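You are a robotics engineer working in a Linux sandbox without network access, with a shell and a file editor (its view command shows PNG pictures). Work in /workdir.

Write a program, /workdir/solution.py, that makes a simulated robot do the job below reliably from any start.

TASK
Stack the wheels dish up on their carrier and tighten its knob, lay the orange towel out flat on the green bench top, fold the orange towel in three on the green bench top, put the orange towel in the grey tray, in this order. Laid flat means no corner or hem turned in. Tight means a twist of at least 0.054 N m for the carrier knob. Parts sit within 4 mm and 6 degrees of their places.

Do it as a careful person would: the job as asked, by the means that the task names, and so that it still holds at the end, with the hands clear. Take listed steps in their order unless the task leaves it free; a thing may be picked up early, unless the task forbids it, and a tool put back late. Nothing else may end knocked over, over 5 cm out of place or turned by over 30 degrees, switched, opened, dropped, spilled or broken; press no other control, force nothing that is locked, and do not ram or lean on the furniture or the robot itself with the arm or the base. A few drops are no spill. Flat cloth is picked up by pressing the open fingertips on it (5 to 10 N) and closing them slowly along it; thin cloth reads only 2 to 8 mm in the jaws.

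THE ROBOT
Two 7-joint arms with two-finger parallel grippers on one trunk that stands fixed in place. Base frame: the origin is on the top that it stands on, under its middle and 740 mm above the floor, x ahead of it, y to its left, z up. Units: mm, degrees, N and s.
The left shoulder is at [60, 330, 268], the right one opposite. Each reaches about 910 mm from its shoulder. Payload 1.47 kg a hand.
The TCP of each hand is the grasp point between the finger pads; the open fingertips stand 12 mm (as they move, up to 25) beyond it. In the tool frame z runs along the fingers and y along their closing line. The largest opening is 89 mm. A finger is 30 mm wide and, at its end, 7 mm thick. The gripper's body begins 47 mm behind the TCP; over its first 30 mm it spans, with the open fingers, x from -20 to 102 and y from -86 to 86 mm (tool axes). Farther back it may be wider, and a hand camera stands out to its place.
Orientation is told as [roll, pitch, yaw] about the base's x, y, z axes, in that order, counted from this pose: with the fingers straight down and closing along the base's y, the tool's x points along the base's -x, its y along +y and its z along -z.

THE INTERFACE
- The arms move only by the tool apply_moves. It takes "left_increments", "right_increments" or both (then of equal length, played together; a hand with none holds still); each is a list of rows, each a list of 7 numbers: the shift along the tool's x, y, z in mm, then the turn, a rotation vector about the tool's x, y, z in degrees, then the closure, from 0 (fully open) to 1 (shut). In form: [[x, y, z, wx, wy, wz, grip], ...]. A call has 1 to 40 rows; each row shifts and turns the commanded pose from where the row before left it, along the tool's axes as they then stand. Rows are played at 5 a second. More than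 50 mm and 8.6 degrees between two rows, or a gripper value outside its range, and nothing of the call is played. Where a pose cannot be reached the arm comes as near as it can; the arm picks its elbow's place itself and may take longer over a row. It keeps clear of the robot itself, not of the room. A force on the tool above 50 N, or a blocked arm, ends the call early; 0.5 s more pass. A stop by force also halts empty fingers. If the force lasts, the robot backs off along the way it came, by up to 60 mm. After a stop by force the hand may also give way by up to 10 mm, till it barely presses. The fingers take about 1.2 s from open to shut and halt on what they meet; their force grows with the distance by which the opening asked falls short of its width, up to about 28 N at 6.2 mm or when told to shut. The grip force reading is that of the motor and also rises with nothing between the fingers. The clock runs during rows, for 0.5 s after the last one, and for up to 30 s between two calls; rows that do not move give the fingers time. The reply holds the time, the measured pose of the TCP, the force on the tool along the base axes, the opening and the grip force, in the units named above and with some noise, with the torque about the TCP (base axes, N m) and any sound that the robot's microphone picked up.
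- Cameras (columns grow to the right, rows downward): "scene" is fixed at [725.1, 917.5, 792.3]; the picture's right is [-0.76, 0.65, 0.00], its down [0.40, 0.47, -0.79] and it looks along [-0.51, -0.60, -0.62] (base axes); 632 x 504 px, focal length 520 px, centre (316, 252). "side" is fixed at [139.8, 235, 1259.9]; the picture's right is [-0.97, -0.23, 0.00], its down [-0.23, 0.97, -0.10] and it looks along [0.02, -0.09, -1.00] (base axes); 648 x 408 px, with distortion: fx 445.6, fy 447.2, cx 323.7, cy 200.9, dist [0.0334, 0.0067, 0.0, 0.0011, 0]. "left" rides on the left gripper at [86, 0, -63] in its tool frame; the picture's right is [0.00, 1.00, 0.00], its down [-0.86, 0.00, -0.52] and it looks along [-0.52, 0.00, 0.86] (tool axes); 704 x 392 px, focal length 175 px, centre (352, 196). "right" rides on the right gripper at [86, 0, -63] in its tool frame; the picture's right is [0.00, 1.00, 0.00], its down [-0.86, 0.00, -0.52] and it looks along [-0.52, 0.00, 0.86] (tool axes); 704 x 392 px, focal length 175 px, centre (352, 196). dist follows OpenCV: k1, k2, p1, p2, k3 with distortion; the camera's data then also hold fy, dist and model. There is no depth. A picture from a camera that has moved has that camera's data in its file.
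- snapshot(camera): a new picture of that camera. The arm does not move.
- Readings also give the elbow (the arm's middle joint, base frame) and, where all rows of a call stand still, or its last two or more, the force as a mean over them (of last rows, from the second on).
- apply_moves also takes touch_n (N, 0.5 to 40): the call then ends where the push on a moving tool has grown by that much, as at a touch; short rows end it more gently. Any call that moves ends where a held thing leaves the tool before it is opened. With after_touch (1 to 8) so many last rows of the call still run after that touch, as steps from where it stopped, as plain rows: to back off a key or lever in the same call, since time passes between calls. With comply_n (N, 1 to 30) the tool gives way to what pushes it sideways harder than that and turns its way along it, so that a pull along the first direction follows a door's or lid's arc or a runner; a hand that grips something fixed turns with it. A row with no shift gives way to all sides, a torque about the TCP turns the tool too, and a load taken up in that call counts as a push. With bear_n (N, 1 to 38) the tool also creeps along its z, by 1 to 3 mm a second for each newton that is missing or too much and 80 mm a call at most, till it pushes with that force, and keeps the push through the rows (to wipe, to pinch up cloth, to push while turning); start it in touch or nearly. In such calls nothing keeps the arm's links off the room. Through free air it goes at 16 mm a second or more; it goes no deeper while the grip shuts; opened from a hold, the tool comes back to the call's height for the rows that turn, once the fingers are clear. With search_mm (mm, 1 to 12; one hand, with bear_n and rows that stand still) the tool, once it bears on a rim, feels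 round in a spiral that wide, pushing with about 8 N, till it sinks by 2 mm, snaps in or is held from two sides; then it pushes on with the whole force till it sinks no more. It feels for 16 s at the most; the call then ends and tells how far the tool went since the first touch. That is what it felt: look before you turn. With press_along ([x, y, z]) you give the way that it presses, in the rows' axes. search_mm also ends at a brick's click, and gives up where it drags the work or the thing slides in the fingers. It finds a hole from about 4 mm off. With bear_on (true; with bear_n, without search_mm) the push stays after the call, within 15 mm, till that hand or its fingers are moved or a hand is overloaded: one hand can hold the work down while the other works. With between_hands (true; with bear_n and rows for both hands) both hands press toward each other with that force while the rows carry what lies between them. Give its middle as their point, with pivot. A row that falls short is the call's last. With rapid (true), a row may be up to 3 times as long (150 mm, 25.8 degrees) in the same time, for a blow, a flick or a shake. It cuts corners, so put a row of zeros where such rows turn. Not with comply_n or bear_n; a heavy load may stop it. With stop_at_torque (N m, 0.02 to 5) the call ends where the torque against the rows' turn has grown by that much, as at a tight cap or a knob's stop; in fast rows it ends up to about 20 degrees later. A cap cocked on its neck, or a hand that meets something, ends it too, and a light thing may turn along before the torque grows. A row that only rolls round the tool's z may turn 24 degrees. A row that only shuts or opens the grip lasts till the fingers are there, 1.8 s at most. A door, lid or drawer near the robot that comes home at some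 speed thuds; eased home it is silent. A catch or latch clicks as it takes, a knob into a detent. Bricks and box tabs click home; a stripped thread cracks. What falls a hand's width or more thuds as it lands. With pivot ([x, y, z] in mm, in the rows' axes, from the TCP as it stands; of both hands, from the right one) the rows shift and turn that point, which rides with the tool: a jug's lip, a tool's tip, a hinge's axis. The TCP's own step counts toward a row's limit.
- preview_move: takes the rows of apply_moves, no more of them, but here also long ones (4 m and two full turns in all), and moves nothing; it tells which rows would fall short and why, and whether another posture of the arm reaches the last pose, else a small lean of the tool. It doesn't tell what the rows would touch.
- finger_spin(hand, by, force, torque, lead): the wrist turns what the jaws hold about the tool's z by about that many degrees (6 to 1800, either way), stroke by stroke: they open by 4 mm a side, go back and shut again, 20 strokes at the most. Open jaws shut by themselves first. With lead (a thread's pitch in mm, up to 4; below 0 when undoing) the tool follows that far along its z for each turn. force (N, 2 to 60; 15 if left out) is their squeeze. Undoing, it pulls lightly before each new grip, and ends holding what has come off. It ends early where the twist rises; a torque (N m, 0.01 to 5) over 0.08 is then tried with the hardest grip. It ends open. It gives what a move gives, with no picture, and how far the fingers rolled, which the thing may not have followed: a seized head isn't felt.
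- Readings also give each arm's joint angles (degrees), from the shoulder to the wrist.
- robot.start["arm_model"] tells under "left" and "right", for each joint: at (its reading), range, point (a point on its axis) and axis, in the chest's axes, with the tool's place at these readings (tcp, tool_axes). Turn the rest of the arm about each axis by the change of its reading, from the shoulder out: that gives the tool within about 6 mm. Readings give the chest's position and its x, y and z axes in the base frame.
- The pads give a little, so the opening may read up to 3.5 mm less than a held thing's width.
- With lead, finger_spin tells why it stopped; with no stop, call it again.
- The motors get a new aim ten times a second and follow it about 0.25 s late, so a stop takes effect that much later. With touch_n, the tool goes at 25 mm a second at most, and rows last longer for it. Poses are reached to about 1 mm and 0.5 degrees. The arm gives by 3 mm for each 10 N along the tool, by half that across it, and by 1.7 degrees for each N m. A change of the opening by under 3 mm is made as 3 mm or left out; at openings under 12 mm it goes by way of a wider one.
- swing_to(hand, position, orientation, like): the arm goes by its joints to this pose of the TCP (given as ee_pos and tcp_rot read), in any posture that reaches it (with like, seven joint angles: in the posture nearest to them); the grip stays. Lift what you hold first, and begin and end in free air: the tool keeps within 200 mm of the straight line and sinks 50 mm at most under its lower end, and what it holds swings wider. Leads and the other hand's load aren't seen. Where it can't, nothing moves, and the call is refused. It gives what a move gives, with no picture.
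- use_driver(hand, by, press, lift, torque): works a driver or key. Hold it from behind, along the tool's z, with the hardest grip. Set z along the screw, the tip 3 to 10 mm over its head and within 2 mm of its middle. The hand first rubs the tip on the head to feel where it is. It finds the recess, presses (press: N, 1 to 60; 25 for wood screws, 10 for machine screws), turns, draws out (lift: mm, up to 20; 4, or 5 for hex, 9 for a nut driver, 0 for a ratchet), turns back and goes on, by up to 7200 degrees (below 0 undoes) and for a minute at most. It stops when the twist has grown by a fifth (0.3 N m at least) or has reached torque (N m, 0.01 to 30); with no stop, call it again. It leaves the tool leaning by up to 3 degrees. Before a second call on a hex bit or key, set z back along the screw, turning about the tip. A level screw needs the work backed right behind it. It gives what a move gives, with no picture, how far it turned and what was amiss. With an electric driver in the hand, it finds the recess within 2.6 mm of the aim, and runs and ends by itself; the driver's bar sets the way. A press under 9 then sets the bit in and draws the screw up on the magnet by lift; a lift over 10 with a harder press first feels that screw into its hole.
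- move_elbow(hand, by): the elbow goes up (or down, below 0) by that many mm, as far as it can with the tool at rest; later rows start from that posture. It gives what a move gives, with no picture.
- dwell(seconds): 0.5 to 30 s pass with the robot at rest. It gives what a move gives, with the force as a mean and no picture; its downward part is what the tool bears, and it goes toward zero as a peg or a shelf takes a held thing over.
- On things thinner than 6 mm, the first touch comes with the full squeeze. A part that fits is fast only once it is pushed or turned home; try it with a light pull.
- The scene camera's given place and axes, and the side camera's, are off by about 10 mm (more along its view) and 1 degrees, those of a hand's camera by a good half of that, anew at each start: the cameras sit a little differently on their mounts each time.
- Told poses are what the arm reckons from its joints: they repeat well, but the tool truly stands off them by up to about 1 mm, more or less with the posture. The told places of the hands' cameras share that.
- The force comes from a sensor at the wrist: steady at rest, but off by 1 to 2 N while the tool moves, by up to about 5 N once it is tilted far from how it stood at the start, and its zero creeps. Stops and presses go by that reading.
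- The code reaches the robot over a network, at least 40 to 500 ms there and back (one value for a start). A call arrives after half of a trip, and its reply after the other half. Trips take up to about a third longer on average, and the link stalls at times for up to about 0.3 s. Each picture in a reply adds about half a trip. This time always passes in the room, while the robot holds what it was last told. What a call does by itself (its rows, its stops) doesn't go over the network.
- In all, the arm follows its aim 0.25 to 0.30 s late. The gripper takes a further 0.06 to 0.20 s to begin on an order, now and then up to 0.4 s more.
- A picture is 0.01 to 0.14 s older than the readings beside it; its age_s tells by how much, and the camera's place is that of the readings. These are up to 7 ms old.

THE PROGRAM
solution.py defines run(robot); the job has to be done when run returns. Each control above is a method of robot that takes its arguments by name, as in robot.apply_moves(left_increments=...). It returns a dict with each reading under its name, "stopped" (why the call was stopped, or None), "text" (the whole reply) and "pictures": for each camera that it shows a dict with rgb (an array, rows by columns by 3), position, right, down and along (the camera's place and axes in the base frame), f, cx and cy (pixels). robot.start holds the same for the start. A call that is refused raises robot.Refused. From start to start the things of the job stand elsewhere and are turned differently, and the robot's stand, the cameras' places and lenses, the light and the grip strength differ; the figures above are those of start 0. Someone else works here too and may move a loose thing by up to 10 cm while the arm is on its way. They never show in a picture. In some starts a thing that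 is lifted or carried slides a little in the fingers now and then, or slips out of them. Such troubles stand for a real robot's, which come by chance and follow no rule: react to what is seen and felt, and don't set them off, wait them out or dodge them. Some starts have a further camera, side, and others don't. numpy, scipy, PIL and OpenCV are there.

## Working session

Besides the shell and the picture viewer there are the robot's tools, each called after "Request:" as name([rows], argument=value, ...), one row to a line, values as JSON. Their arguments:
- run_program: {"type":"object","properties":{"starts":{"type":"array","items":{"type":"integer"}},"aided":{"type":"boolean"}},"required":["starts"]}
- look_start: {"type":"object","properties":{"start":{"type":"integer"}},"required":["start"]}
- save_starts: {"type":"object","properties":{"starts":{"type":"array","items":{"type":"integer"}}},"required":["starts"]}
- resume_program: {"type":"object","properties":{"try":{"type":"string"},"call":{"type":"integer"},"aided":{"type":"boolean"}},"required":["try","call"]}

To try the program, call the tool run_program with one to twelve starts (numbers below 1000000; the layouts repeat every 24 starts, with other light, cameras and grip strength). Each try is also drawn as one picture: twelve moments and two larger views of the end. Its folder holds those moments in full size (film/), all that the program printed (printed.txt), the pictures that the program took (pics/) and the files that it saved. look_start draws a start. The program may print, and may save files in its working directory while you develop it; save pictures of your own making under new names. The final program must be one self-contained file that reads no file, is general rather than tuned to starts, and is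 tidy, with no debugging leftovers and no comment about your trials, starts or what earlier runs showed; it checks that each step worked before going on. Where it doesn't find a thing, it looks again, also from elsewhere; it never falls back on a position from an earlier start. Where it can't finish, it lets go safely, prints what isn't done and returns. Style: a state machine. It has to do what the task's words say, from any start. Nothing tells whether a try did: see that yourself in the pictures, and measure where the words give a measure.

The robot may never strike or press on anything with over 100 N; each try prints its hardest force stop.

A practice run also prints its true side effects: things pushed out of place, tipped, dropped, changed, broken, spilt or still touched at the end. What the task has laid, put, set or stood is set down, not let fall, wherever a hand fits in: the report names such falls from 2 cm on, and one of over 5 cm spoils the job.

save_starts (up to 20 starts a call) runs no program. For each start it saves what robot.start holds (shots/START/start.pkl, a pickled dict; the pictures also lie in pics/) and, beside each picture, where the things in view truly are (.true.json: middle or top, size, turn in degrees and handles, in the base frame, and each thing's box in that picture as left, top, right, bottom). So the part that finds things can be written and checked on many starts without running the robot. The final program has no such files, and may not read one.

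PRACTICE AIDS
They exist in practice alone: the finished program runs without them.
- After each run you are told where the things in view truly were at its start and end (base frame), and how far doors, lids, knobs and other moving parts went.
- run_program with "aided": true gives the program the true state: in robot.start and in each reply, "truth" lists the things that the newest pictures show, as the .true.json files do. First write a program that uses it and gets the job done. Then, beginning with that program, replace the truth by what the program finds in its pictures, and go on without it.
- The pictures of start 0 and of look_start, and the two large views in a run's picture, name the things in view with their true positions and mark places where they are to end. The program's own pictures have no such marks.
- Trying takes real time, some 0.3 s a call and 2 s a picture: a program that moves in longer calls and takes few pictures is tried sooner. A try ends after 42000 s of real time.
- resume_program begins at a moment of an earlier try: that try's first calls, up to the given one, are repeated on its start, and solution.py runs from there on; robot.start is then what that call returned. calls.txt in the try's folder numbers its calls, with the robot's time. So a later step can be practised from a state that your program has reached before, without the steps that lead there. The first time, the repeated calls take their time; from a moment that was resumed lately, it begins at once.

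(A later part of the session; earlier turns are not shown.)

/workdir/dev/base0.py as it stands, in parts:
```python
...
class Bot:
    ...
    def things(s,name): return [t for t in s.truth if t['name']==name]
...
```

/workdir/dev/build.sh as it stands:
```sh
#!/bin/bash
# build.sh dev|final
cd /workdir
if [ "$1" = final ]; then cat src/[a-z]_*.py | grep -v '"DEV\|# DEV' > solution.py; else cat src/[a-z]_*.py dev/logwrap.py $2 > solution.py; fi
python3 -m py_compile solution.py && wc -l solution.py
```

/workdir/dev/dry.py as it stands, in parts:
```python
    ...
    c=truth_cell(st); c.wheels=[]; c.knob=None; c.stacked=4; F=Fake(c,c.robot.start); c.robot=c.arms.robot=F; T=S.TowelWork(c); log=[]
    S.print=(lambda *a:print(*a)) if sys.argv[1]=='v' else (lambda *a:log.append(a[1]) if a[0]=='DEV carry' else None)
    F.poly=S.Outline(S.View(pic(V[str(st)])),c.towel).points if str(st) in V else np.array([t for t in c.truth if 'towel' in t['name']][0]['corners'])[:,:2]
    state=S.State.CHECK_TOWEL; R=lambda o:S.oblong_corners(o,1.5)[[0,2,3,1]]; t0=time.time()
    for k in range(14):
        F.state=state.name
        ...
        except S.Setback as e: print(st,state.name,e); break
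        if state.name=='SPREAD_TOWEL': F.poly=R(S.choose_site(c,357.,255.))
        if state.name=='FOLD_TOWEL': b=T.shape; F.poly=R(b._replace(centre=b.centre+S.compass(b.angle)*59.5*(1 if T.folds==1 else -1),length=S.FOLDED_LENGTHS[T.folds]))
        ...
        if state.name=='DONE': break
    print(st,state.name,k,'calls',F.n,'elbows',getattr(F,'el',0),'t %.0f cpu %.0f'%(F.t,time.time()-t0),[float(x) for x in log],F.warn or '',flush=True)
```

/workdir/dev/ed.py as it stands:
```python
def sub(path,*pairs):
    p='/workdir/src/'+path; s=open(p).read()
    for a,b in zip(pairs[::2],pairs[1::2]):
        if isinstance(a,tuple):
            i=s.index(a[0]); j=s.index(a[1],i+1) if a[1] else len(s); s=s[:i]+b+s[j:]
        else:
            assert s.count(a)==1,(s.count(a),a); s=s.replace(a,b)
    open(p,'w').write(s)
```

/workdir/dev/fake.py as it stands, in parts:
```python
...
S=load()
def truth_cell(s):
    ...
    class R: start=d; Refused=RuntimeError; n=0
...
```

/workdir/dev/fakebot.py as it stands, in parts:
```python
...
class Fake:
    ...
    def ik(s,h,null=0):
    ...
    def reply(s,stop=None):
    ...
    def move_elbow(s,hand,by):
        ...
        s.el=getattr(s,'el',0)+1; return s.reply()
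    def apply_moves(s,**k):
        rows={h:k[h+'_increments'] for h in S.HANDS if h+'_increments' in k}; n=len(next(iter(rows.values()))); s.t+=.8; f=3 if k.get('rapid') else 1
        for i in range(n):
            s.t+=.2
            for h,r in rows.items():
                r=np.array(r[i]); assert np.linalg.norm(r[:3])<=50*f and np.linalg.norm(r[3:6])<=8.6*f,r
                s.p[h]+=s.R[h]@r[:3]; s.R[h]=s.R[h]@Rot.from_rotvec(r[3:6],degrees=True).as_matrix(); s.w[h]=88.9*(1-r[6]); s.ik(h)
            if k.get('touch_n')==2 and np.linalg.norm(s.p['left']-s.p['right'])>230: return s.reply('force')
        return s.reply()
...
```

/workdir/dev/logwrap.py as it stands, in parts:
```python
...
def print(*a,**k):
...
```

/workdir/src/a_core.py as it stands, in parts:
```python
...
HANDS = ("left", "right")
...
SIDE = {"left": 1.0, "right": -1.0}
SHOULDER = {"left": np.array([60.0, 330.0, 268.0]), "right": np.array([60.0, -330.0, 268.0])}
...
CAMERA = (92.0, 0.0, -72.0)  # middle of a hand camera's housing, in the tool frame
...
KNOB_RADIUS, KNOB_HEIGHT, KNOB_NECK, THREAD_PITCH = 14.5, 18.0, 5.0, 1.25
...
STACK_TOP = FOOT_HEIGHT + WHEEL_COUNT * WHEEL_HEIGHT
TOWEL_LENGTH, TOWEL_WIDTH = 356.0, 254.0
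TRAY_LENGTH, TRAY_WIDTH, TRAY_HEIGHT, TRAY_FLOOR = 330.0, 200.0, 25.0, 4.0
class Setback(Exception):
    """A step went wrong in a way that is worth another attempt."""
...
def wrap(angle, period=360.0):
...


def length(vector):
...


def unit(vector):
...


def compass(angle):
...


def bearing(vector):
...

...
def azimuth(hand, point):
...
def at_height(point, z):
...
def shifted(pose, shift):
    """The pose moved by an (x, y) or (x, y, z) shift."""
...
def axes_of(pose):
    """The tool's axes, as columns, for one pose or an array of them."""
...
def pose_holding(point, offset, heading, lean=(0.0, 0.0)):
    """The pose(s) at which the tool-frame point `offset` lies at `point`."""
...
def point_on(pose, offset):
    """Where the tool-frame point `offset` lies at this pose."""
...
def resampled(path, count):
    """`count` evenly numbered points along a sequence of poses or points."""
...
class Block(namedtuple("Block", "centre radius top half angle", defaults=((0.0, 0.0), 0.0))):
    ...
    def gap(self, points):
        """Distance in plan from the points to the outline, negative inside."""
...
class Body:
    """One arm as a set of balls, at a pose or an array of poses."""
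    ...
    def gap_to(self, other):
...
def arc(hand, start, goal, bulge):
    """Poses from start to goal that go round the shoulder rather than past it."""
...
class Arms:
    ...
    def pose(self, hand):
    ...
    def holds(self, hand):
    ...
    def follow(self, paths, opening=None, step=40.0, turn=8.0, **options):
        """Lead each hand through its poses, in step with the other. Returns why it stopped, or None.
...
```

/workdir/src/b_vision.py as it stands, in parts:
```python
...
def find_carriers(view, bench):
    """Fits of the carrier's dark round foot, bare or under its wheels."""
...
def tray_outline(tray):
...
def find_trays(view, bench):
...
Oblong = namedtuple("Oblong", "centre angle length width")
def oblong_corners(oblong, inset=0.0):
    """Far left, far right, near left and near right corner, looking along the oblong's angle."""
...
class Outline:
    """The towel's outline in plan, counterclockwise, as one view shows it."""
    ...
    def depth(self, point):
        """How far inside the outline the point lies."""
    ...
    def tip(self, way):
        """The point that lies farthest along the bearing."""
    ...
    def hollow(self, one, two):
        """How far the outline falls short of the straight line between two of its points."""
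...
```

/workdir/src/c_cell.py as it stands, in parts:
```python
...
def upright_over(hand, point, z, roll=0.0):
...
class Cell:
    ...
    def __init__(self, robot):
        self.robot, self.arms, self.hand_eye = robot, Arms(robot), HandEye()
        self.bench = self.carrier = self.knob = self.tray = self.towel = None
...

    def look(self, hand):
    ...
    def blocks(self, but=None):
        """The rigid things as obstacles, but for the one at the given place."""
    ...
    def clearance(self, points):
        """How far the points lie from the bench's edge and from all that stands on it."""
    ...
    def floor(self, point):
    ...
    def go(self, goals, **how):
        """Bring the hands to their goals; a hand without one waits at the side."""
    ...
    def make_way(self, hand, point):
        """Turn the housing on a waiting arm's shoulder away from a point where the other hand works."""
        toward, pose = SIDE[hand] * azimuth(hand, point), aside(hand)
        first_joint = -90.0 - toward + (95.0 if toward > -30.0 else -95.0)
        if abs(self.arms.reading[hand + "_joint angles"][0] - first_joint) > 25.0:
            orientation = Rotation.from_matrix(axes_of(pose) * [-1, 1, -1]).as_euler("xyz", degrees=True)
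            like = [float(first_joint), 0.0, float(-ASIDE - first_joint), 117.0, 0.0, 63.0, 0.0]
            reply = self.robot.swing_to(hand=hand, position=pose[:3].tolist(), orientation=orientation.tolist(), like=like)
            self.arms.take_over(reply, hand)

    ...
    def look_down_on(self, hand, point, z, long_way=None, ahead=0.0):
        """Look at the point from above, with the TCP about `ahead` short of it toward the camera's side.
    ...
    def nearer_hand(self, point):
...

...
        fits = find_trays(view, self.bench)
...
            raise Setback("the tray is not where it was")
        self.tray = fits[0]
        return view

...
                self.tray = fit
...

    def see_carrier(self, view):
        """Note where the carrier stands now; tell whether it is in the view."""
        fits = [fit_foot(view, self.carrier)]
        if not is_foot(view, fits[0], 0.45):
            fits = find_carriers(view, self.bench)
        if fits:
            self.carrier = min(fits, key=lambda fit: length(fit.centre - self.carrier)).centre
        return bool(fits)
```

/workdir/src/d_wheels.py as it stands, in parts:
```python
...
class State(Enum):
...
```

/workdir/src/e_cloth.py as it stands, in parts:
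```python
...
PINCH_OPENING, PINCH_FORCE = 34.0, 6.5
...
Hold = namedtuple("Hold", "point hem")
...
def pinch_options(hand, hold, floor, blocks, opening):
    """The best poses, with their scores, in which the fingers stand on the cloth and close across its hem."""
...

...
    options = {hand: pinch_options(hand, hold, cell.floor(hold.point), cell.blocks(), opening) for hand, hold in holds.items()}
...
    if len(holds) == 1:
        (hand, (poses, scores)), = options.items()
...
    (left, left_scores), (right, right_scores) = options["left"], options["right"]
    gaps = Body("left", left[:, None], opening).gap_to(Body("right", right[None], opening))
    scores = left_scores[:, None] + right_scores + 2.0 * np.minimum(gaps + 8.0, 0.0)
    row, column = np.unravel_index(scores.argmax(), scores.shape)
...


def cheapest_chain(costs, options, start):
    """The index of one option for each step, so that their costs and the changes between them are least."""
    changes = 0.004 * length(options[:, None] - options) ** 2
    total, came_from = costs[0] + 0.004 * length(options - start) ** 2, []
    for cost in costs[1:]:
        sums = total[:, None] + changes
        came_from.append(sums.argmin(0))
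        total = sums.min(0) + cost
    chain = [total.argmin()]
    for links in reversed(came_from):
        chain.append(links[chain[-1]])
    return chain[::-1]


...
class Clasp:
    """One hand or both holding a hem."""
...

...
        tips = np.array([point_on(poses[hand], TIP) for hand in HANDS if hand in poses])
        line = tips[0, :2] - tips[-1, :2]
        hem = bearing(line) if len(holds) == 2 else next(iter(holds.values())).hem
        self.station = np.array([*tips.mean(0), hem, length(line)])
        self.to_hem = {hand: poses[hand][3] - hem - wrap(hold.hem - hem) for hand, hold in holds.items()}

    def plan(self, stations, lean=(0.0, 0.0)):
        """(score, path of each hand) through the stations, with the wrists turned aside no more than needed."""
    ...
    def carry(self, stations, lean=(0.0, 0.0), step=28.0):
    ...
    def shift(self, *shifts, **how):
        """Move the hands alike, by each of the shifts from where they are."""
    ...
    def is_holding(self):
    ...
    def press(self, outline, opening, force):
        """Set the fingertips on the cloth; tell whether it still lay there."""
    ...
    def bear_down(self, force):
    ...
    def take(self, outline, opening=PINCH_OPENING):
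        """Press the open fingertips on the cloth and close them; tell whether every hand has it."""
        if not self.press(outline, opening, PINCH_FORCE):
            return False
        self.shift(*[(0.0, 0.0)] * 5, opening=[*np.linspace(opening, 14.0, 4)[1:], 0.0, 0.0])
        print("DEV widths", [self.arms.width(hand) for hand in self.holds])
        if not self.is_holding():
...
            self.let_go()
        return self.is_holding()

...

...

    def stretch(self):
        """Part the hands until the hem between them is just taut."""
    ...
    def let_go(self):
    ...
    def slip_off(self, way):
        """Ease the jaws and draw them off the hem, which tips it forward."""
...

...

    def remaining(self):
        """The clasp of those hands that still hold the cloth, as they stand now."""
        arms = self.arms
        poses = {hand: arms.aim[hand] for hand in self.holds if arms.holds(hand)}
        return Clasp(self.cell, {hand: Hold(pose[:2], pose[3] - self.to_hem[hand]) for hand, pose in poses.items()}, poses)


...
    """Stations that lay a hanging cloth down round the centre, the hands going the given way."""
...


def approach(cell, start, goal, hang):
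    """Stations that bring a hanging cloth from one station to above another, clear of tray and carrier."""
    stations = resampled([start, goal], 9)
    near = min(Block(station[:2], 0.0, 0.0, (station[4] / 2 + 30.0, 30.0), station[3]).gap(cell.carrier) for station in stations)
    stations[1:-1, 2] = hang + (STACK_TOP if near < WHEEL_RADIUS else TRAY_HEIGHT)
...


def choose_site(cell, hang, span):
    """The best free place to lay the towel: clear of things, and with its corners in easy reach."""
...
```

View /workdir/tmp/a.png

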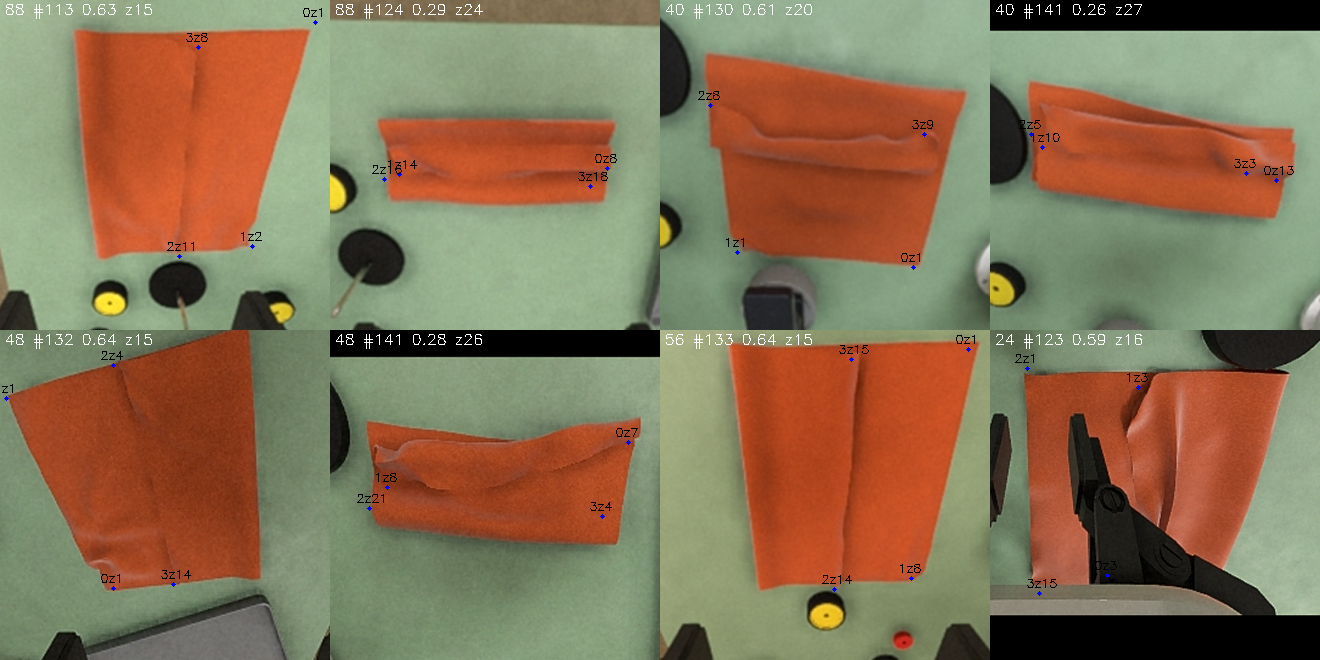

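```bash
cd /workdir; cp src/f_towel.py tmp/f_towel_old.py; cat > src/f_towel.py <<'E'


# --------------------------------------------------------------------------------- the towel

HEM_INSET = 12.0  # of a pinch, from the edge of the cloth
FOLDED_LENGTHS = (TOWEL_LENGTH, TOWEL_LENGTH * 2 / 3, TOWEL_LENGTH / 3)
FOLD_LEAN, FOLD_HEIGHTS = 40.0, (16.0, 20.0)  # of the hands where they let each fold go
FOLD_GATHER = 60.0  # how much less far the hands travel than the hem, which is gathered in the jaws
BUNDLE_OPENING = 70.0
MOST_DRAGS = 3

# The two corners of a short hem, and how far the cloth falls short of the line between them.
Hem = namedtuple("Hem", "left right hollow")


def corner_hold(corner, line):
    """A hold just inside the corner, across whichever of its sides runs more nearly along the line."""
    turn = min((wrap(bearing(arm) - line, 180.0) for arm in corner.arms), key=abs)
    return Hold(corner.point + corner.inward * (17.0 if corner.merit > 0.6 else 23.0), line + turn)


def pair_merit(outline, one, two):
    """How much two corners look like the ends of one short hem."""
    line, apart = two.point - one.point, length(two.point - one.point)
    aimed = [max(arm @ unit(way * line) for arm in corner.arms) for corner, way in ((one, 1), (two, -1))]
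    steps = (one.index - two.index) % len(outline.points)
    run = Outline.STEP * min(steps, len(outline.points) - steps)
    whole = math.exp(-((apart - TOWEL_WIDTH) / 14.0) ** 2 - ((run - apart) / 25.0) ** 2)
    return (one.merit + two.merit + 0.4 * sum(aimed) + whole
            - max(run - 290.0, 0.0) / 70.0 - max(170.0 - run, 0.0) / 50.0 - max(apart - 275.0, 0.0) / 100.0)


def lift_stations(station, middle, hang):
    """Stations that draw a lying cloth up over its middle without dragging it."""
    return [np.array([*(station[:2] + part * (middle - station[:2])), z, station[3], 0.94 * station[4]])
            for part, z in ((0.0, station[2] + 35.0), (0.3, 0.55 * hang), (1.0, hang + 10.0))]


def fold_stations(station, way, travel, height):
    """Stations on an arch that take the hands `travel` along the way, to end at the given height."""
    return [np.array([*(station[:2] + compass(way) * travel * (1.0 - x) / 2), height + 0.4 * travel * z, *station[3:]])
            for x, z in compass(np.arange(22.5, 181.0, 22.5))]


class TowelWork:
    """The states that lay the towel out, fold it and put it in the tray."""

    def __init__(self, cell):
        self.cell, self.arms = cell, cell.arms
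        self.outline = self.shape = self.clasp = None
        self.lay_side = self.drag_way = 0.0
        self.folds = self.lifts = self.drags = 0
        self.was_flat = self.is_stowed = False

    # Sensing.

    def see_towel(self):
        cell = self.cell
        if cell.towel is None:
            raise Setback("the towel is not in view")
        long_way = self.outline.box.angle if self.outline else 0.0
        for z in (245.0, 300.0):
            view = cell.look_down_on(cell.nearer_hand(cell.towel), cell.towel, z, long_way)
            self.outline = Outline(view, cell.towel, cell.floor(cell.towel) + 2.0 + 4.0 * self.folds)
            moved = length(self.outline.box.centre - cell.towel)
            cell.towel, long_way = self.outline.box[:2]
            if self.outline.is_whole and moved < 90.0:
                break
        cell.notice_moves(view)
        print("DEV outline", np.round([*cell.towel, *self.outline.box[1:], self.outline.area / 910.0]), self.outline.is_whole)

    def see_hem(self, way):
        """The short hem on that side, from right above it, where a raised edge does not look longer."""
        box = self.outline.box
        middle = box.centre + compass(way) * box.length / 2
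        outline = Outline(self.cell.look_down_on(self.cell.nearer_hand(box.centre), middle, 170.0, way + 90.0, CAMERA[0]), box.centre)
        left, right = outline.tip(way + 45.0), outline.tip(way - 45.0)
        return Hem(left, right, outline.hollow(left, right))

    def is_spread(self):
        """Whether the towel lies on the free bench and is nearly all open."""
        box = self.outline.box
        return (self.outline.area > 0.9 * TOWEL_LENGTH * TOWEL_WIDTH and abs(box.width - TOWEL_WIDTH) < 16.0
                and self.cell.clearance(self.outline.points).min() > 0.0)

    def is_flat(self):
        """Whether all four sides have their full length. If not, the better hem is the one to drag."""
        ahead, behind = self.see_hem(self.drag_way), self.see_hem(self.drag_way + 180.0)
        hem_lacks = [max(TOWEL_WIDTH - 3.0 - length(hem.left - hem.right), hem.hollow) for hem in (ahead, behind)]
        side_lack = TOWEL_LENGTH - min(length(ahead.left - behind.right), length(ahead.right - behind.left))
        print("DEV flat", np.round([length(h.left - h.right) for h in (ahead, behind)]), np.round([ahead.hollow, behind.hollow]), np.round([length(ahead.left - behind.right), length(ahead.right - behind.left)]), round(self.drag_way))
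        if hem_lacks[0] > max(hem_lacks[1], 6.0):
            self.drag_way += 180.0
        return max(*hem_lacks, side_lack) < 8.0 + max(self.lifts - 3, 0)

    def is_folded(self, folds):
        """Whether the outline is that of the towel after so many folds; notes it with its angle along the folding."""
        box = self.outline.box
        if abs(wrap(box.angle - self.shape.angle, 180.0)) > 45.0:
            box = Oblong(box.centre, box.angle + 90.0, box.width, box.length)
        self.shape = box._replace(angle=self.shape.angle + wrap(box.angle - self.shape.angle, 180.0))
        lack = max(-self.outline.depth(corner) for corner in oblong_corners(box))
        print("DEV shape", folds, round(lack), round(self.outline.area / (box.length * box.width), 3))
        return (max(abs(box.length - FOLDED_LENGTHS[folds]), abs(box.width - TOWEL_WIDTH), lack) < 24.0
                and self.outline.area > 0.8 * box.length * box.width)

    def hangs_by_one_hand(self):
        return bool(self.clasp) and len(self.clasp.holds) == 2 and sum(map(self.arms.holds, HANDS)) == 1

    # Planning.

    def choose_corners(self):
        """A clasp of two corners that share a hem, else of the best single corner."""
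        cell, corners = self.cell, self.outline.corners()
        pairs = sorted(((pair_merit(self.outline, one, two), one, two) for one in corners for two in corners
                        if length(one.point - two.point) > 140.0 and abs(bearing(one.point - two.point) - 90.0) < 89.0),
                       key=lambda pair: -pair[0])
        options = [(merit, {"left": corner_hold(one, bearing(one.point - two.point)),
                            "right": corner_hold(two, bearing(one.point - two.point))})
                   for merit, one, two in pairs[:5] if self.lifts % 5 != 4 or self.is_spread()]
        options += [(0.5 * corner.merit, {hand: corner_hold(corner, bearing(corner.inward) + 90.0)})
                    for corner in corners for hand in HANDS]
        options += [(-0.5, {hand: Hold(cell.towel, 90.0)}) for hand in HANDS]
        clasps = [(merit, plan_clasp(cell, holds)) for merit, holds in options]
        print("DEV corners", [(round(merit, 1), round(clasp.score)) for merit, clasp in clasps[:5]])
        return max(clasps, key=lambda pair: pair[0] + 0.012 * pair[1].score + 0.03 * min(pair[1].score + 35.0, 0.0))[1]

    def inside_hem(self, point, inward, inset):
        """The point on the line through the given one that lies `inset` inside the outline."""
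        line = point + np.outer(np.arange(-20.0, 45.0), compass(inward))
        return next((place for place in line if self.outline.depth(place) >= 0.0), point) + inset * compass(inward)

    def hem_clasps(self, box, inward, inset, margins):
        """Two-handed clasps of the hem from which `inward` leads over the cloth, each margin in from its ends."""
        middle = box.centre - compass(inward) * box.length / 2
        for hem in (hem for hem in (wrap(inward + 90.0), wrap(inward - 90.0)) if abs(wrap(hem - 90.0)) < 110.0):
            for margin in margins:
                ends = {hand: middle + SIDE[hand] * compass(hem) * (box.width / 2 - margin) for hand in HANDS}
                clasp = plan_clasp(self.cell, {hand: Hold(self.inside_hem(ends[hand], inward, inset), hem) for hand in HANDS})
                clasp.score -= 0.3 * (margin - margins[0])
                yield clasp

    def free_run(self, box, way, most):
        """How far, up to `most`, the towel can move this way and stay clear of things."""
        hem, runs = resampled(oblong_corners(box._replace(angle=way))[:2], 20), np.arange(5.0, most + 1.0, 5.0)
        clear = self.cell.clearance(hem + runs[:, None, None] * compass(way)).min(1) > 14.0
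        return runs[np.logical_and.accumulate(clear)].max(initial=0.0)

    def lay_options(self, site):
        """(merit, way, stations) for laying the hanging towel on the site, best with room to drag it back."""
        hem, span = self.clasp.station[3:]
        ends = [hem + wrap(site.angle + 90.0 - hem)] if span else [
            hem + wrap(site.angle + 90.0 - hem, 180.0) + turn for turn in (-180.0, 0.0, 180.0)]
        for end in ends:
            for merit, way in ((0.0, end + self.lay_side), (-40.0, end - self.lay_side)):
                for beyond in {0.0, self.free_run(site, way, 30.0)}:
                    lay = lay_stations(site.centre + beyond * compass(way), way, end, span, site.length)
                    stations = [*approach(self.cell, self.clasp.station, lay[0], site.length), *lay]
                    yield merit + 0.2 * beyond + self.clasp.plan(stations)[0], way, stations

    def stow_stations(self, clasp):
        """(merit, stations) for the best way to carry the folded towel level over the middle of the tray."""
        tray, (x, y, z, hem, _) = self.cell.tray, clasp.station
        ends = [hem + wrap(tray.angle - hem, 180.0) + turn for turn in (-180.0, 0.0, 180.0)]
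        passing = length(resampled([(x, y), tray.centre], 20) - self.cell.carrier).min() < TOWEL_WIDTH / 2 + 50.0
        level = 95.0 + (STACK_TOP + KNOB_HEIGHT if passing else TRAY_HEIGHT)
        ways = [np.array([(x, y, max(z, 50.0), hem, 0.0), (x, y, level, hem, 0.0), (*tray.centre, level, end, 0.0),
                          (*tray.centre, TRAY_FLOOR + 8.0, end, 0.0)]) for end in ends]
        return max(((clasp.plan(way)[0] - 0.02 * abs(way[-1, 3] - hem), way) for way in ways), key=lambda pair: pair[0])

    # States.

    def check_towel(self):
        self.see_towel()
        self.folds = next((folds for folds in range(self.folds, 0, -1) if self.is_folded(folds)), 0)
        if self.folds:
            return State.STOW_TOWEL if self.folds == 2 else State.FOLD_TOWEL
        self.shape, self.was_flat = self.outline.box, False
        self.drag_way += wrap(self.shape.angle - self.drag_way, 180.0)
        if not self.is_spread():
            return State.LIFT_TOWEL
        self.was_flat = self.is_flat()
        if self.was_flat and self.drags:
            return State.FOLD_TOWEL
        return State.SMOOTH_TOWEL if self.drags < MOST_DRAGS else State.LIFT_TOWEL

    def lift_towel(self):
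        """Lift the towel by its corners and let it hang out."""
        clasp = self.clasp = self.choose_corners()
        self.lifts += 1
        self.lay_side = math.copysign(90.0, wrap(bearing(clasp.station[:2] - self.cell.towel) - clasp.station[3]))
        if not clasp.take(self.outline):
            return State.CHECK_TOWEL
        clasp.carry(lift_stations(clasp.station, self.cell.towel, TOWEL_LENGTH))
        if len(clasp.holds) == 2:
            clasp.stretch()
        if not clasp.is_holding():
            raise Setback("the towel slipped out")
        return State.LAY_TOWEL

    def lay_towel(self):
        """Lay the hanging towel down on a free place, with the same side up as it was taken."""
        if not self.clasp.is_holding():
            self.clasp = self.clasp.remaining()
            self.cell.go(self.clasp.poses)
        by_long_side = self.clasp.station[4] > TOWEL_WIDTH
        site = choose_site(self.cell, *((TOWEL_WIDTH, TOWEL_LENGTH) if by_long_side else (TOWEL_LENGTH, TOWEL_WIDTH)))
        _, way, stations = max(self.lay_options(site), key=lambda option: option[0])
        print("DEV site", np.round([*site.centre, site.angle, self.clasp.station[4]]))
        print("DEV side", "same" if abs(way - stations[-1][3] - self.lay_side) < 1 else "flip", round(way))
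        self.clasp.carry(stations)
        self.clasp.let_go()
        self.cell.towel, self.drag_way, self.drags = site.centre, way + 180.0, 0
        return State.CHECK_TOWEL

    def smooth_towel(self):
        """Draw the towel along the bench by one hem, under the fingertips, so that the rest pulls straight."""
        way, run = self.drag_way, self.free_run(self.shape, self.drag_way, 45.0)
        clasp = max(self.hem_clasps(self.shape, way + 180.0, 30.0, (30.0, 50.0)), key=lambda clasp: clasp.score)
        run = clasp.slide_range(way, run)
        print("DEV drag", round(way), run, round(clasp.score))
        if run < 15.0 or clasp.score < -70.0:
            return State.FOLD_TOWEL if self.was_flat else State.LIFT_TOWEL
        if clasp.press(self.outline, 16.0, 4.5):
            clasp.slide(run * compass(way))
        self.drags += 1
        return State.CHECK_TOWEL

    def fold_towel(self):
        """Carry one short hem over by two thirds, then the other over to the first crease."""
        shape, options = self.shape, []
        travel = (shape.length - 4.0 if self.folds else TOWEL_LENGTH * 2 / 3 - 6.0) - FOLD_GATHER
        for way in (shape.angle, shape.angle + 180.0)[self.folds:]:
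            for clasp in self.hem_clasps(shape, way, HEM_INSET, (15.0, 35.0, 55.0)):
                stations = fold_stations(clasp.station, way, travel, FOLD_HEIGHTS[self.folds])
                options.append((clasp.score + clasp.plan(stations, FOLD_LEAN * compass(way))[0], clasp, stations, way))
        _, clasp, stations, way = max(options, key=lambda option: option[0])
        if clasp.take(self.outline):
            self.folds, self.shape = self.folds + 1, shape._replace(angle=way - 180.0 * self.folds)
            clasp.carry(stations, lean=FOLD_LEAN * compass(way), step=20.0)
            clasp.slip_off(way)
        return State.CHECK_TOWEL

    def stow_towel(self):
        """Pinch the folded towel across its middle, which stiffens it, and carry it level to the tray."""
        cell, hold = self.cell, Hold(self.shape.centre, self.shape.angle + 90.0)
        cell.look_at_tray()
        clasp = max((plan_clasp(cell, {hand: hold}, BUNDLE_OPENING) for hand in HANDS),
                    key=lambda clasp: clasp.score + self.stow_stations(clasp)[0])
        if not clasp.take(self.outline, BUNDLE_OPENING):
            return State.CHECK_TOWEL
        clasp.carry(self.stow_stations(clasp)[1][:-1], step=22.0)
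        cell.notice_moves(cell.look(*clasp.holds))
        clasp.carry(self.stow_stations(clasp)[1][-2:], step=14.0)
        clasp.spread_out(BUNDLE_OPENING)
        cell.towel = cell.tray.centre
        return State.CHECK_TRAY

    def check_tray(self):
        cell = self.cell
        self.outline = Outline(cell.look_at_tray(), cell.towel, TRAY_FLOOR + 10.0)
        self.shape = self.shape._replace(angle=cell.tray.angle + 90.0)
        self.is_stowed = self.is_folded(2) and tray_outline(cell.tray).gap(self.outline.points).max() < -4.0
        print("DEV outline", np.round([*self.outline.box.centre, *self.outline.box[1:], self.outline.area / 910.0]), self.is_stowed)
        return State.DONE if self.is_stowed else State.CHECK_TOWEL
E
python3 - <<'E'
import sys; sys.path.insert(0,'dev')
from ed import sub
sub('e_cloth.py',
('def plan_pinch(','def cheapest_chain'),'''def plan_clasp(cell, holds, opening=PINCH_OPENING):
    """The best clasp for these holds. Its score is 0 at best, and less at the bench's edge or after a miss there."""
    options = {hand: pinch_options(hand, hold, cell.floor(hold.point), cell.blocks(), opening) for hand, hold in holds.items()}
    doubt = sum(2.0 * max(18.0 - cell.bench.margin(hold.point), 0.0)
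                + 15.0 * sum(length(hold.point - miss) < 12.0 for miss in cell.missed_pinches) ** 2 for hold in holds.values())
    if len(holds) == 1:
        (hand, (poses, scores)), = options.items()
        return Clasp(cell, holds, {hand: poses[0]}, scores[0] - doubt)
    (left, left_scores), (right, right_scores) = options["left"], options["right"]
    gaps = Body("left", left[:, None], opening).gap_to(Body("right", right[None], opening))
    scores = left_scores[:, None] + right_scores + 2.0 * np.minimum(gaps + 8.0, 0.0)
    row, column = np.unravel_index(scores.argmax(), scores.shape)
    return Clasp(cell, holds, {"left": left[row], "right": right[column]}, scores.max() - doubt)


''',
'''    def __init__(self, cell, holds, poses):
        self.cell, self.arms, self.holds, self.poses = cell, cell.arms, holds, dict(poses)
''','''    def __init__(self, cell, holds, poses, score=0.0):
        self.cell, self.arms, self.holds, self.poses, self.score = cell, cell.arms, holds, dict(poses), score
''',
'''        if not self.is_holding():
            self.let_go()
        return self.is_holding()
''','''        if not self.is_holding():
            self.cell.missed_pinches += [hold.point for hand, hold in self.holds.items() if not self.arms.holds(hand)]
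            self.let_go()
        return self.is_holding()

    def slide_range(self, way, most):
        """How far, up to `most`, the hands have room to slide this way."""
        runs = np.arange(0.0, most + 1.0, 5.0)
        shifts = np.pad(np.outer(runs, compass(way)), ((0, 0), (0, 4)))
        room = np.min([Body(hand, pose + shifts, 16.0).room(self.cell.blocks()) for hand, pose in self.poses.items()], axis=0)
        return runs[np.logical_and.accumulate(room >= min(room[0], 3.0))].max()

    def slide(self, by):
        """Slide the fingertips along the bench, parting a little, and lift them off."""
        apart = 4.0 * compass(self.station[3])
        self.arms.follow({hand: [shifted(self.arms.aim[hand], by + SIDE[hand] * apart)] for hand in self.holds}, step=6.0)
        self.shift((0.0, 0.0), (0.0, 0.0, 70.0), step=20.0)
''',
'''    def remaining(self):''','''    def spread_out(self, opening):
        """Undo a wide pinch: bear on the cloth and open the fingers slowly along it."""
        self.bear_down(4.5)
        self.shift(*[(0.0, 0.0)] * 8, (0.0, 0.0, 70.0), opening=[*np.linspace(14.0, opening + 8.0, 7), *[opening + 8.0] * 2], step=20.0)

    def remaining(self):''',
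'def lay_stations(centre, way, hem, span, hang, floor, drag):','def lay_stations(centre, way, hem, span, hang):',
('    profile = np.array([(0.0, 1.08','def approach'),'''    profile = np.array([(0.0, 1.08, 60.0), (0.0, 1.01, 54.0), (0.21, 0.9, 24.0), (0.36, 0.8, 24.0), (0.6, 0.6, 24.0),
                        (0.78, 0.42, 24.0), (0.93, 0.18, 24.0), (1.0, 0.06, 24.0), (1.0, 0.012, 0.0)])
    laid, hanging, still_to_drag = profile.T
    free = hang - 27.0  # the rest is gathered in the jaws
    places = centre + np.outer(laid * free - still_to_drag - hang / 2, compass(way))
    return np.column_stack([places, hanging * free, np.broadcast_to((hem, span), places.shape)])


''')
sub('c_cell.py',
'self.wheels, self.stacked, self.surveys = [], 0, 0','self.wheels, self.missed_pinches, self.stacked, self.surveys = [], [], 0, 0',
('    def see_tray(self, view):','    def see_carrier'),'''    def look_at_tray(self):
        """Look down on the tray and note where it stands now; returns the view."""
        if self.tray is None:
            raise Setback("the tray is not in view")
        view = self.look_down_on(self.nearer_hand(self.tray.centre), self.tray.centre, 260.0, self.tray.angle)
        fits = find_trays(view, self.bench)
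        if not fits:
            raise Setback("the tray is not where it was")
        self.tray = fits[0]
        return view

    def notice_moves(self, view):
        """Follow the tray and the carrier where the view shows them well away from where they stood."""
        for fit in find_trays(view, self.bench):
            if self.tray is None or 12.0 < length(fit.centre - self.tray.centre) < 130.0:
                print("DEV tray moved", self.tray, fit)
                self.tray = fit
        places = [fit.centre for fit in find_carriers(view, self.bench)]
        nearest = min(places, key=lambda place: length(place - self.carrier), default=self.carrier)
        if 15.0 < length(nearest - self.carrier) < 130.0:
            print("DEV carrier moved", self.carrier, nearest)
            self.carrier = nearest

''')
E
cat dev/fake.py dev/devlib.py tmp/p1.py; dev/build.sh dev
```

```text
"""kinematic stand-in for offline planner checks"""
import sys; sys.path.insert(0,'/workdir/dev')
from devlib import *
S=load()
def truth_cell(s):
    d=pickle.load(open(f'/workdir/shots/{s}/start.pkl','rb')); L=layout(s)
    class R: start=d; Refused=RuntimeError; n=0
    c=S.Cell(R)
    T=lambda n:[t for t in L if t['name']==n and 'centre' in t]
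    P=lambda t:np.array(t['centre'][:2])
    c.wheels=[P(t) for t in T('dish wheel')]; c.knob=P(T('carrier knob')[0]); c.carrier=P(T('wheel carrier')[0]); c.towel=P(T('orange towel')[0])
    t=T('grey tray')[0]; c.tray=S.Fit(P(t),S.wrap(t['yaw']+90,180),0,1)
    b=[t for t in L if t['name']=='green bench top'][0]; y=b['top'][1]
    B=S.Bench.__new__(S.Bench); B.corners=np.array([[535,y-645],[535,y+645],[-175,y+645],[-175,y-645.]]); B.inward=S.turned(S.unit(np.roll(B.corners,-1,0)-B.corners),90.); B.low,B.high=B.corners.min(0),B.corners.max(0); c.bench=B
    c.truth=L
    return c
import sys,glob,json,os,pickle,numpy as np,cv2
np.set_printoptions(precision=1,suppress=True,linewidth=200)
def load():
    import types
    m=types.ModuleType('sol'); sys.modules['sol']=m
    for f in sorted(glob.glob('/workdir/src/[a-z]_*.py')): exec(compile(open(f).read(),f,'exec'),m.__dict__)
    return m
def pic(f):
    d=json.load(open(f[:-4]+'.json')); d={k:(np.array(v) if isinstance(v,list) else v) for k,v in d.items()}; d['rgb']=cv2.imread(f)[:,:,::-1].copy(); return d
def calls(run): return [json.loads(l) for l in open(run+'/calls.json')]
def shots(run):
    """(file, camera, last reading, truth, call number) for each snapshot of a run"""
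    fs=[f for f in sorted(glob.glob(run+'/pics/*.png'),key=lambda f:int(os.path.basename(f).split('_')[0])) if '/000_' not in f]; out=[];k=0
    for c in calls(run):
        if 'left_ee_pos' in c['r']: last=c['r']
        if c['name']=='snapshot' and k<len(fs):
            out.append((fs[k],c['kw']['camera'],last,c['r'].get('truth'),c['n'])); k+=1
    return out
def layout(s):
    th={}
    for f in glob.glob(f'/workdir/shots/{s}/pics/*.true.json'):
        for t in json.load(open(f))['things']:
            t.pop('box',None); th[json.dumps(t)]=t
    return list(th.values())
def grid(ims,cols):
    H=max(i.shape[0] for i in ims);W=max(i.shape[1] for i in ims)
    M=np.zeros((-(-len(ims)//cols)*H,cols*W,3),np.uint8)
    for k,i in enumerate(ims): M[k//cols*H:k//cols*H+i.shape[0],k%cols*W:k%cols*W+i.shape[1]]=i
    return M
import sys,time; sys.path.insert(0,'dev')
from fake import *
for s in range(20):
    c=truth_cell(s); W=S.CarrierWork(c); o=f'{s}:'; A=c.arms
    for h in S.HANDS: A.aim[h]=S.parked(h)
    t0=time.time()
    for k in range(5):
        c.stacked=k
        g,p,direct=W.choose_grasp(); r1,h1=W.pick_heading(g,p)
        other=S.Body(S.OTHER[g.hand],S.parked(S.OTHER[g.hand]),89)
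        m1,_=A.route(g.hand,S.grasp_pose(g,p,42,h1),c.blocks(),89,0,other)
        A.aim[g.hand]=S.grasp_pose(g,p,50,h1); r2,h2=W.rod_heading(g)
        c.wheels=[w for w in c.wheels if S.length(w-p)>1]
        if k==4: c.knob=None
        goal=S.grasp_pose(g,c.carrier,151,h2); m2,_=A.route(g.hand,goal,c.blocks(),56,g.part.radius,other); A.aim[g.hand]=goal; A.aim[S.OTHER[g.hand]]=S.parked(S.OTHER[g.hand])
        o+=f" | {g.hand[0]}{g.tilt:3.0f} {'' if direct else 'RELAY'} {r1:3.0f} {r2:3.0f}"+(f' route {m1:.0f} {m2:.0f}' if min(m1,m2)<0 else '')
    if direct: a,b=W.stroke_range(g.hand,goal); o+=f' stroke {b-a:.0f}'
    print(o,round(time.time()-t0,1))
1936 solution.py
```

```bash
cd /workdir; python3 - <<'E'
s=open('dev/fakebot.py').read()
if 'swing_to' not in s:
    s=s.replace("    def apply_moves(s","""    def swing_to(s,hand,position,orientation,like):
        s.q[hand]=np.array(like,float); s.p[hand]=np.array(position); s.R[hand]=Rot.from_euler('xyz',orientation,degrees=True).as_matrix()*[-1,1,-1]
        w=set(s.warn)
        for k in range(4): s.ik(hand)
        s.warn=w|{'swing '+s.state}; return s.reply()
    def apply_moves(s""")
open('dev/fakebot.py','w').write(s)
s=open('dev/dry.py').read()
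s=s.replace("state.name=='SPREAD_TOWEL'","state.name=='LAY_TOWEL'").replace("range(14)","range(18)")
s=s.replace("log.append(a[1]) if a[0]=='DEV carry' else None","log.append(a[1]) if a[0]=='DEV carry' else log.append('D%d/%d'%a[2:]) if a[0]=='DEV drag' else log.append(a[1]) if a[0]=='DEV side' else None").replace("[float(x) for x in log]","' '.join(map(str,log))")
open('dev/dry.py','w').write(s)
E
(timeout 500 python3 dev/dry.py q 0 1 2 3 4 5 6 7 8 9 > tmp/d1.txt 2>&1 &  timeout 500 python3 dev/dry.py q 10 11 12 13 14 15 16 17 18 19 > tmp/d2.txt 2>&1; wait); cat tmp/d1.txt tmp/d2.txt; python3 tmp/p1.py
```

```text
0 DONE 11 calls 69 elbows 7 t 127 cpu 21 -2.2 same -0.9 D45/-7 -1.6 -2.0 0.0 0.0 {'left joint7 FOLD_TOWEL', 'left joint7 CHECK_TOWEL', 'right joint7 FOLD_TOWEL', 'right joint7 CHECK_TOWEL'}
1 DONE 11 calls 86 elbows 13 t 151 cpu 22 -1.5 same -3.1 D15/-10 -1.1 -1.6 -0.5 0.0 {'left joint4 CHECK_TOWEL', 'left joint4 FOLD_TOWEL'}
2 DONE 11 calls 82 elbows 9 t 164 cpu 23 -3.5 same -1.3 D35/-6 -3.8 -4.1 -1.1 -3.9 {'right joint7 FOLD_TOWEL', 'right joint7 CHECK_TOWEL'}
3 CHECK_TOWEL the right arm fell short of its goal
3 CHECK_TOWEL 9 calls 62 elbows 6 t 120 cpu 24 -1.4 same -3.6 D45/0 -0.9 -1.9 {'right joint6 FOLD_TOWEL', 'right unreachable FOLD_TOWEL', 'right joint4 CHECK_TOWEL', 'right joint7 CHECK_TOWEL', 'right joint1 CHECK_TOWEL', 'right joint1 FOLD_TOWEL', 'right joint7 FOLD_TOWEL', 'right joint6 CHECK_TOWEL', 'right joint3 FOLD_TOWEL', 'right joint3 CHECK_TOWEL', 'right joint5 CHECK_TOWEL', 'right unreachable CHECK_TOWEL', 'right joint5 FOLD_TOWEL'}
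4 FOLD_TOWEL there is no clear way for the arm
4 FOLD_TOWEL 7 calls 39 elbows 6 t 71 cpu 18 -3.8 same -3.7 D5/-13 -5.1 
5 DONE 11 calls 82 elbows 10 t 152 cpu 20 -1.1 same -1.8 D30/-3 -3.1 -3.7 0.0 0.0 {'right unreachable FOLD_TOWEL', 'right joint3 STOW_TOWEL', 'right joint1 CHECK_TRAY', 'right joint1 CHECK_TOWEL', 'right joint1 FOLD_TOWEL', 'right joint4 FOLD_TOWEL', 'right joint3 FOLD_TOWEL', 'right joint3 CHECK_TOWEL', 'right joint3 CHECK_TRAY'}
6 DONE 11 calls 104 elbows 21 t 170 cpu 25 -2.5 same -1.5 D45/0 -3.7 -4.4 -0.4 0.0 {'swing STOW_TOWEL', 'right joint7 FOLD_TOWEL'}
7 DONE 11 calls 66 elbows 5 t 124 cpu 21 -0.8 same -3.8 D35/0 -1.9 -0.6 -0.1 0.0 {'left joint7 FOLD_TOWEL', 'right joint7 FOLD_TOWEL'}
8 DONE 11 calls 66 elbows 5 t 127 cpu 21 0.0 same -0.5 D40/-6 -1.9 -0.6 0.0 0.0 {'left joint7 FOLD_TOWEL', 'right joint7 FOLD_TOWEL'}
9 DONE 11 calls 68 elbows 5 t 134 cpu 24 -1.4 same -3.7 D35/0 -1.9 -0.6 -0.2 0.0 {'left joint7 FOLD_TOWEL', 'right joint7 FOLD_TOWEL'}
10 DONE 11 calls 88 elbows 12 t 171 cpu 28 -1.4 same -3.3 D35/-12 -3.5 -4.3 -0.2 0.0 {'right joint7 FOLD_TOWEL'}
11 DONE 11 calls 75 elbows 7 t 155 cpu 20 -2.2 same -15.1 D45/0 -3.3 -4.6 -0.6 0.0 {'left joint7 CHECK_TOWEL', 'left joint7 FOLD_TOWEL'}
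12 DONE 11 calls 75 elbows 7 t 150 cpu 25 -0.2 same -3.0 D45/-3 -1.3 -0.8 -2.2 -1.3 {'right joint7 FOLD_TOWEL'}
13 CHECK_TOWEL the left arm fell short of its goal
13 CHECK_TOWEL 7 calls 48 elbows 4 t 92 cpu 17 -2.9 same -2.1 D35/0 -3.2 {'left joint5 CHECK_TOWEL', 'left joint7 CHECK_TOWEL', 'left unreachable CHECK_TOWEL'}
14 DONE 10 calls 66 elbows 10 t 128 cpu 24 -1.1 same -3.5 D10/-6 -1.5 -2.1 -0.2 0.0 {'right joint7 FOLD_TOWEL', 'left unreachable FOLD_TOWEL'}
15 DONE 11 calls 68 elbows 5 t 126 cpu 24 -1.9 same -0.5 D40/-6 -1.9 -1.9 0.0 0.0 {'left joint7 CHECK_TOWEL', 'right joint7 FOLD_TOWEL', 'left joint7 FOLD_TOWEL', 'right joint7 CHECK_TOWEL'}
16 DONE 11 calls 72 elbows 6 t 131 cpu 21 -1.2 same -0.7 D40/-12 -2.3 -0.8 0.0 0.0 {'right joint7 FOLD_TOWEL', 'left joint7 FOLD_TOWEL', 'right joint7 CHECK_TOWEL'}
17 DONE 11 calls 66 elbows 3 t 130 cpu 19 -0.1 same -4.5 D15/0 -1.7 -0.9 0.0 0.0 {'right joint7 FOLD_TOWEL'}
18 DONE 10 calls 64 elbows 10 t 111 cpu 21 -1.2 same -3.1 D10/-15 -3.1 -1.2 0.0 0.0 {'right joint7 FOLD_TOWEL'}
19 DONE 10 calls 67 elbows 9 t 123 cpu 22 -0.7 same -1.7 D10/-11 -4.3 -4.0 -0.7 0.0 {'left joint1 FOLD_TOWEL', 'left joint1 STOW_TOWEL', 'left joint3 STOW_TOWEL', 'left joint1 CHECK_TOWEL'}
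0: | l 22   34  30 | l 22   32  74 | l  0   28  52 | l 11   56  86 | l  0   73  52 stroke 306 0.5
1: | l 22   28  48 | l 22   30  74 | l  0   76  77 | l 11   21 111 | l 32 RELAY  16 123 0.7
2: | l 22   34  48 | l 22   34  74 | l 11   30 121 | r 22   21  91 | r  0   25  89 stroke 306 0.5
3: | l 22   26  33 | l 22   34  29 | l  0   67  50 | l  0   76  53 | r  0   13  38 stroke 312 0.6
4: | r 22   34  24 | r 22   34  74 | r  0   42  75 | r 22   19 126 | r  0   73  95 stroke 306 0.6
5: | l 22   24  48 | l 22   22  44 | l 11   25 122 | l 22   34 126 | l 32 RELAY  16 134 0.6
6: | r 22   24  34 | r 22   31  74 | r  0   62  68 | r  0   73  68 | r  0   55  68 stroke 312 0.6
7: | l 22   34  48 | l 22   26  74 | l  0   70 111 | l  0   33 111 | l  0   73 111 stroke 312 0.6
8: | l 22   34  48 | l 22   33  74 | l 22   26 100 | l 22   23 120 | r  0   32  13 stroke 324 0.6
9: | l 22   26  48 | l 22   34  74 | l  0   75  31 | l  0   76  31 | l  0   70  31 stroke 306 0.6
10: | l 22   26  24 | l 22   34  49 | l 11   22 122 | l 22   22  98 | l  0   73  87 stroke 312 0.6
11: | l 22   34  48 | l 22   32  48 | l  0   28  50 | l  0   49  50 | l  0   73  51 stroke 306 0.5
12: | l 22   34  43 | l 22   28  26 | l 11   56  25 | l 11   56  25 | l  0   72  11 stroke 102 0.5
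13: | l 22   34  48 | l 22   34  74 | l  0   27  82 | l 11   25 127 | l  0   71 154 stroke 306 0.6
14: | l 22   28  48 | l 22   25  59 | l  0   76  47 | l 22   13  59 | l  0   73  46 stroke 306 0.5
15: | l 22   26  48 | l 22   34  74 | l 11   32 106 | r 22   28  26 | r  0   73  69 stroke 306 0.7
16: | l 22   30  32 | l 22   30  55 | l  0   27  60 | l 11   25  96 | l  0   30  61 stroke 312 0.6
17: | l 22   30  25 | l 22   34  25 | l 11   46  24 | l 22   19  25 | r  0   19  76 stroke 312 0.6
18: | l 22   22  24 | l 22   34  24 | l 22   34  24 | l 22   34  24 | l 22 RELAY  20  25 0.6
19: | l 22   34  48 | l 22   31  59 | l  0   69  42 | r 22   17  71 route 2 -2 | r  0   26  86 stroke 306 0.7
```

```bash
cd /workdir; cat > tmp/r1.py <<'E'
import sys; sys.path.insert(0,'dev')
from fakebot import *
c=truth_cell(8); print(np.array(c.robot.start['arm_model']['left']['range']).tolist())
h='left'
for r in (250,330,420,550):
  for out,side in ((0,0),(0,20),(0,40),(-20,20),(-30,25),(-40,5),(25,25)):
    F=Fake(c,c.robot.start); p0=c.arms.pose(h); pt=S.SHOULDER[h][:2]+r*S.compass(0.)
    a=S.upright_over(h,pt,45.); b=S.pose_holding(S.at_height(pt,20.),S.TIP,0.,np.array([out,side],float))
    for k,path in enumerate((S.resampled(S.arc(h,p0,a,0.),40),S.resampled([a,b],20))):
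        for p in path: F.p[h]=p[:3]; F.R[h]=S.axes_of(p); F.ik(h)
        if k==0: F.move_elbow(h,1)
    heel=S.point_on(b,(0,0,-250)); nom=b[3]-S.azimuth(h,heel); q=F.q[h].copy(); F.move_elbow(h,1); F.move_elbow(h,1)
    print(r,out,side,'J567',q[4:],'dJ7 %.0f'%(q[6]-nom),'| lifted',F.q[h][4:],'dJ7 %.0f'%(F.q[h][6]-nom))
E
python3 tmp/r1.py
```

```text
[[-175.0, 175.0], [-116.0, 118.0], [-175.0, 175.0], [-3.0, 181.0], [-175.0, 175.0], [-95.0, 178.0], [-175.0, 175.0]]
250 0 0 J567 [-9.9 27.3  6.6] dJ7 7 | lifted [-2.7 27.   1.8] dJ7 2
250 0 20 J567 [ 13.1  31.4 -27.8] dJ7 -7 | lifted [ 29.5  34.5 -39.2] dJ7 -19
250 0 40 J567 [ 43.4  52.8 -65.3] dJ7 -30 | lifted [ 43.5  52.8 -65.3] dJ7 -30Traceback (most recent call last):
  File "/workdir/tmp/r1.py", line 10, in <module>
    for p in path: F.p[h]=p[:3]; F.R[h]=S.axes_of(p); F.ik(h)
                                                      ~~~~^^^
  File "/workdir/dev/fakebot.py", line 17, in ik
    for j in np.flatnonzero((s.q[h]<s.rng[h][:,0])|(s.q[h]>s.rng[h][:,1])): s.warn.add(f'{h} joint{j+1} {s.state}')
                                                                                                         ^^^^^^^
AttributeError: 'Fake' object has no attribute 'state'. Did you mean: 'start'?
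```

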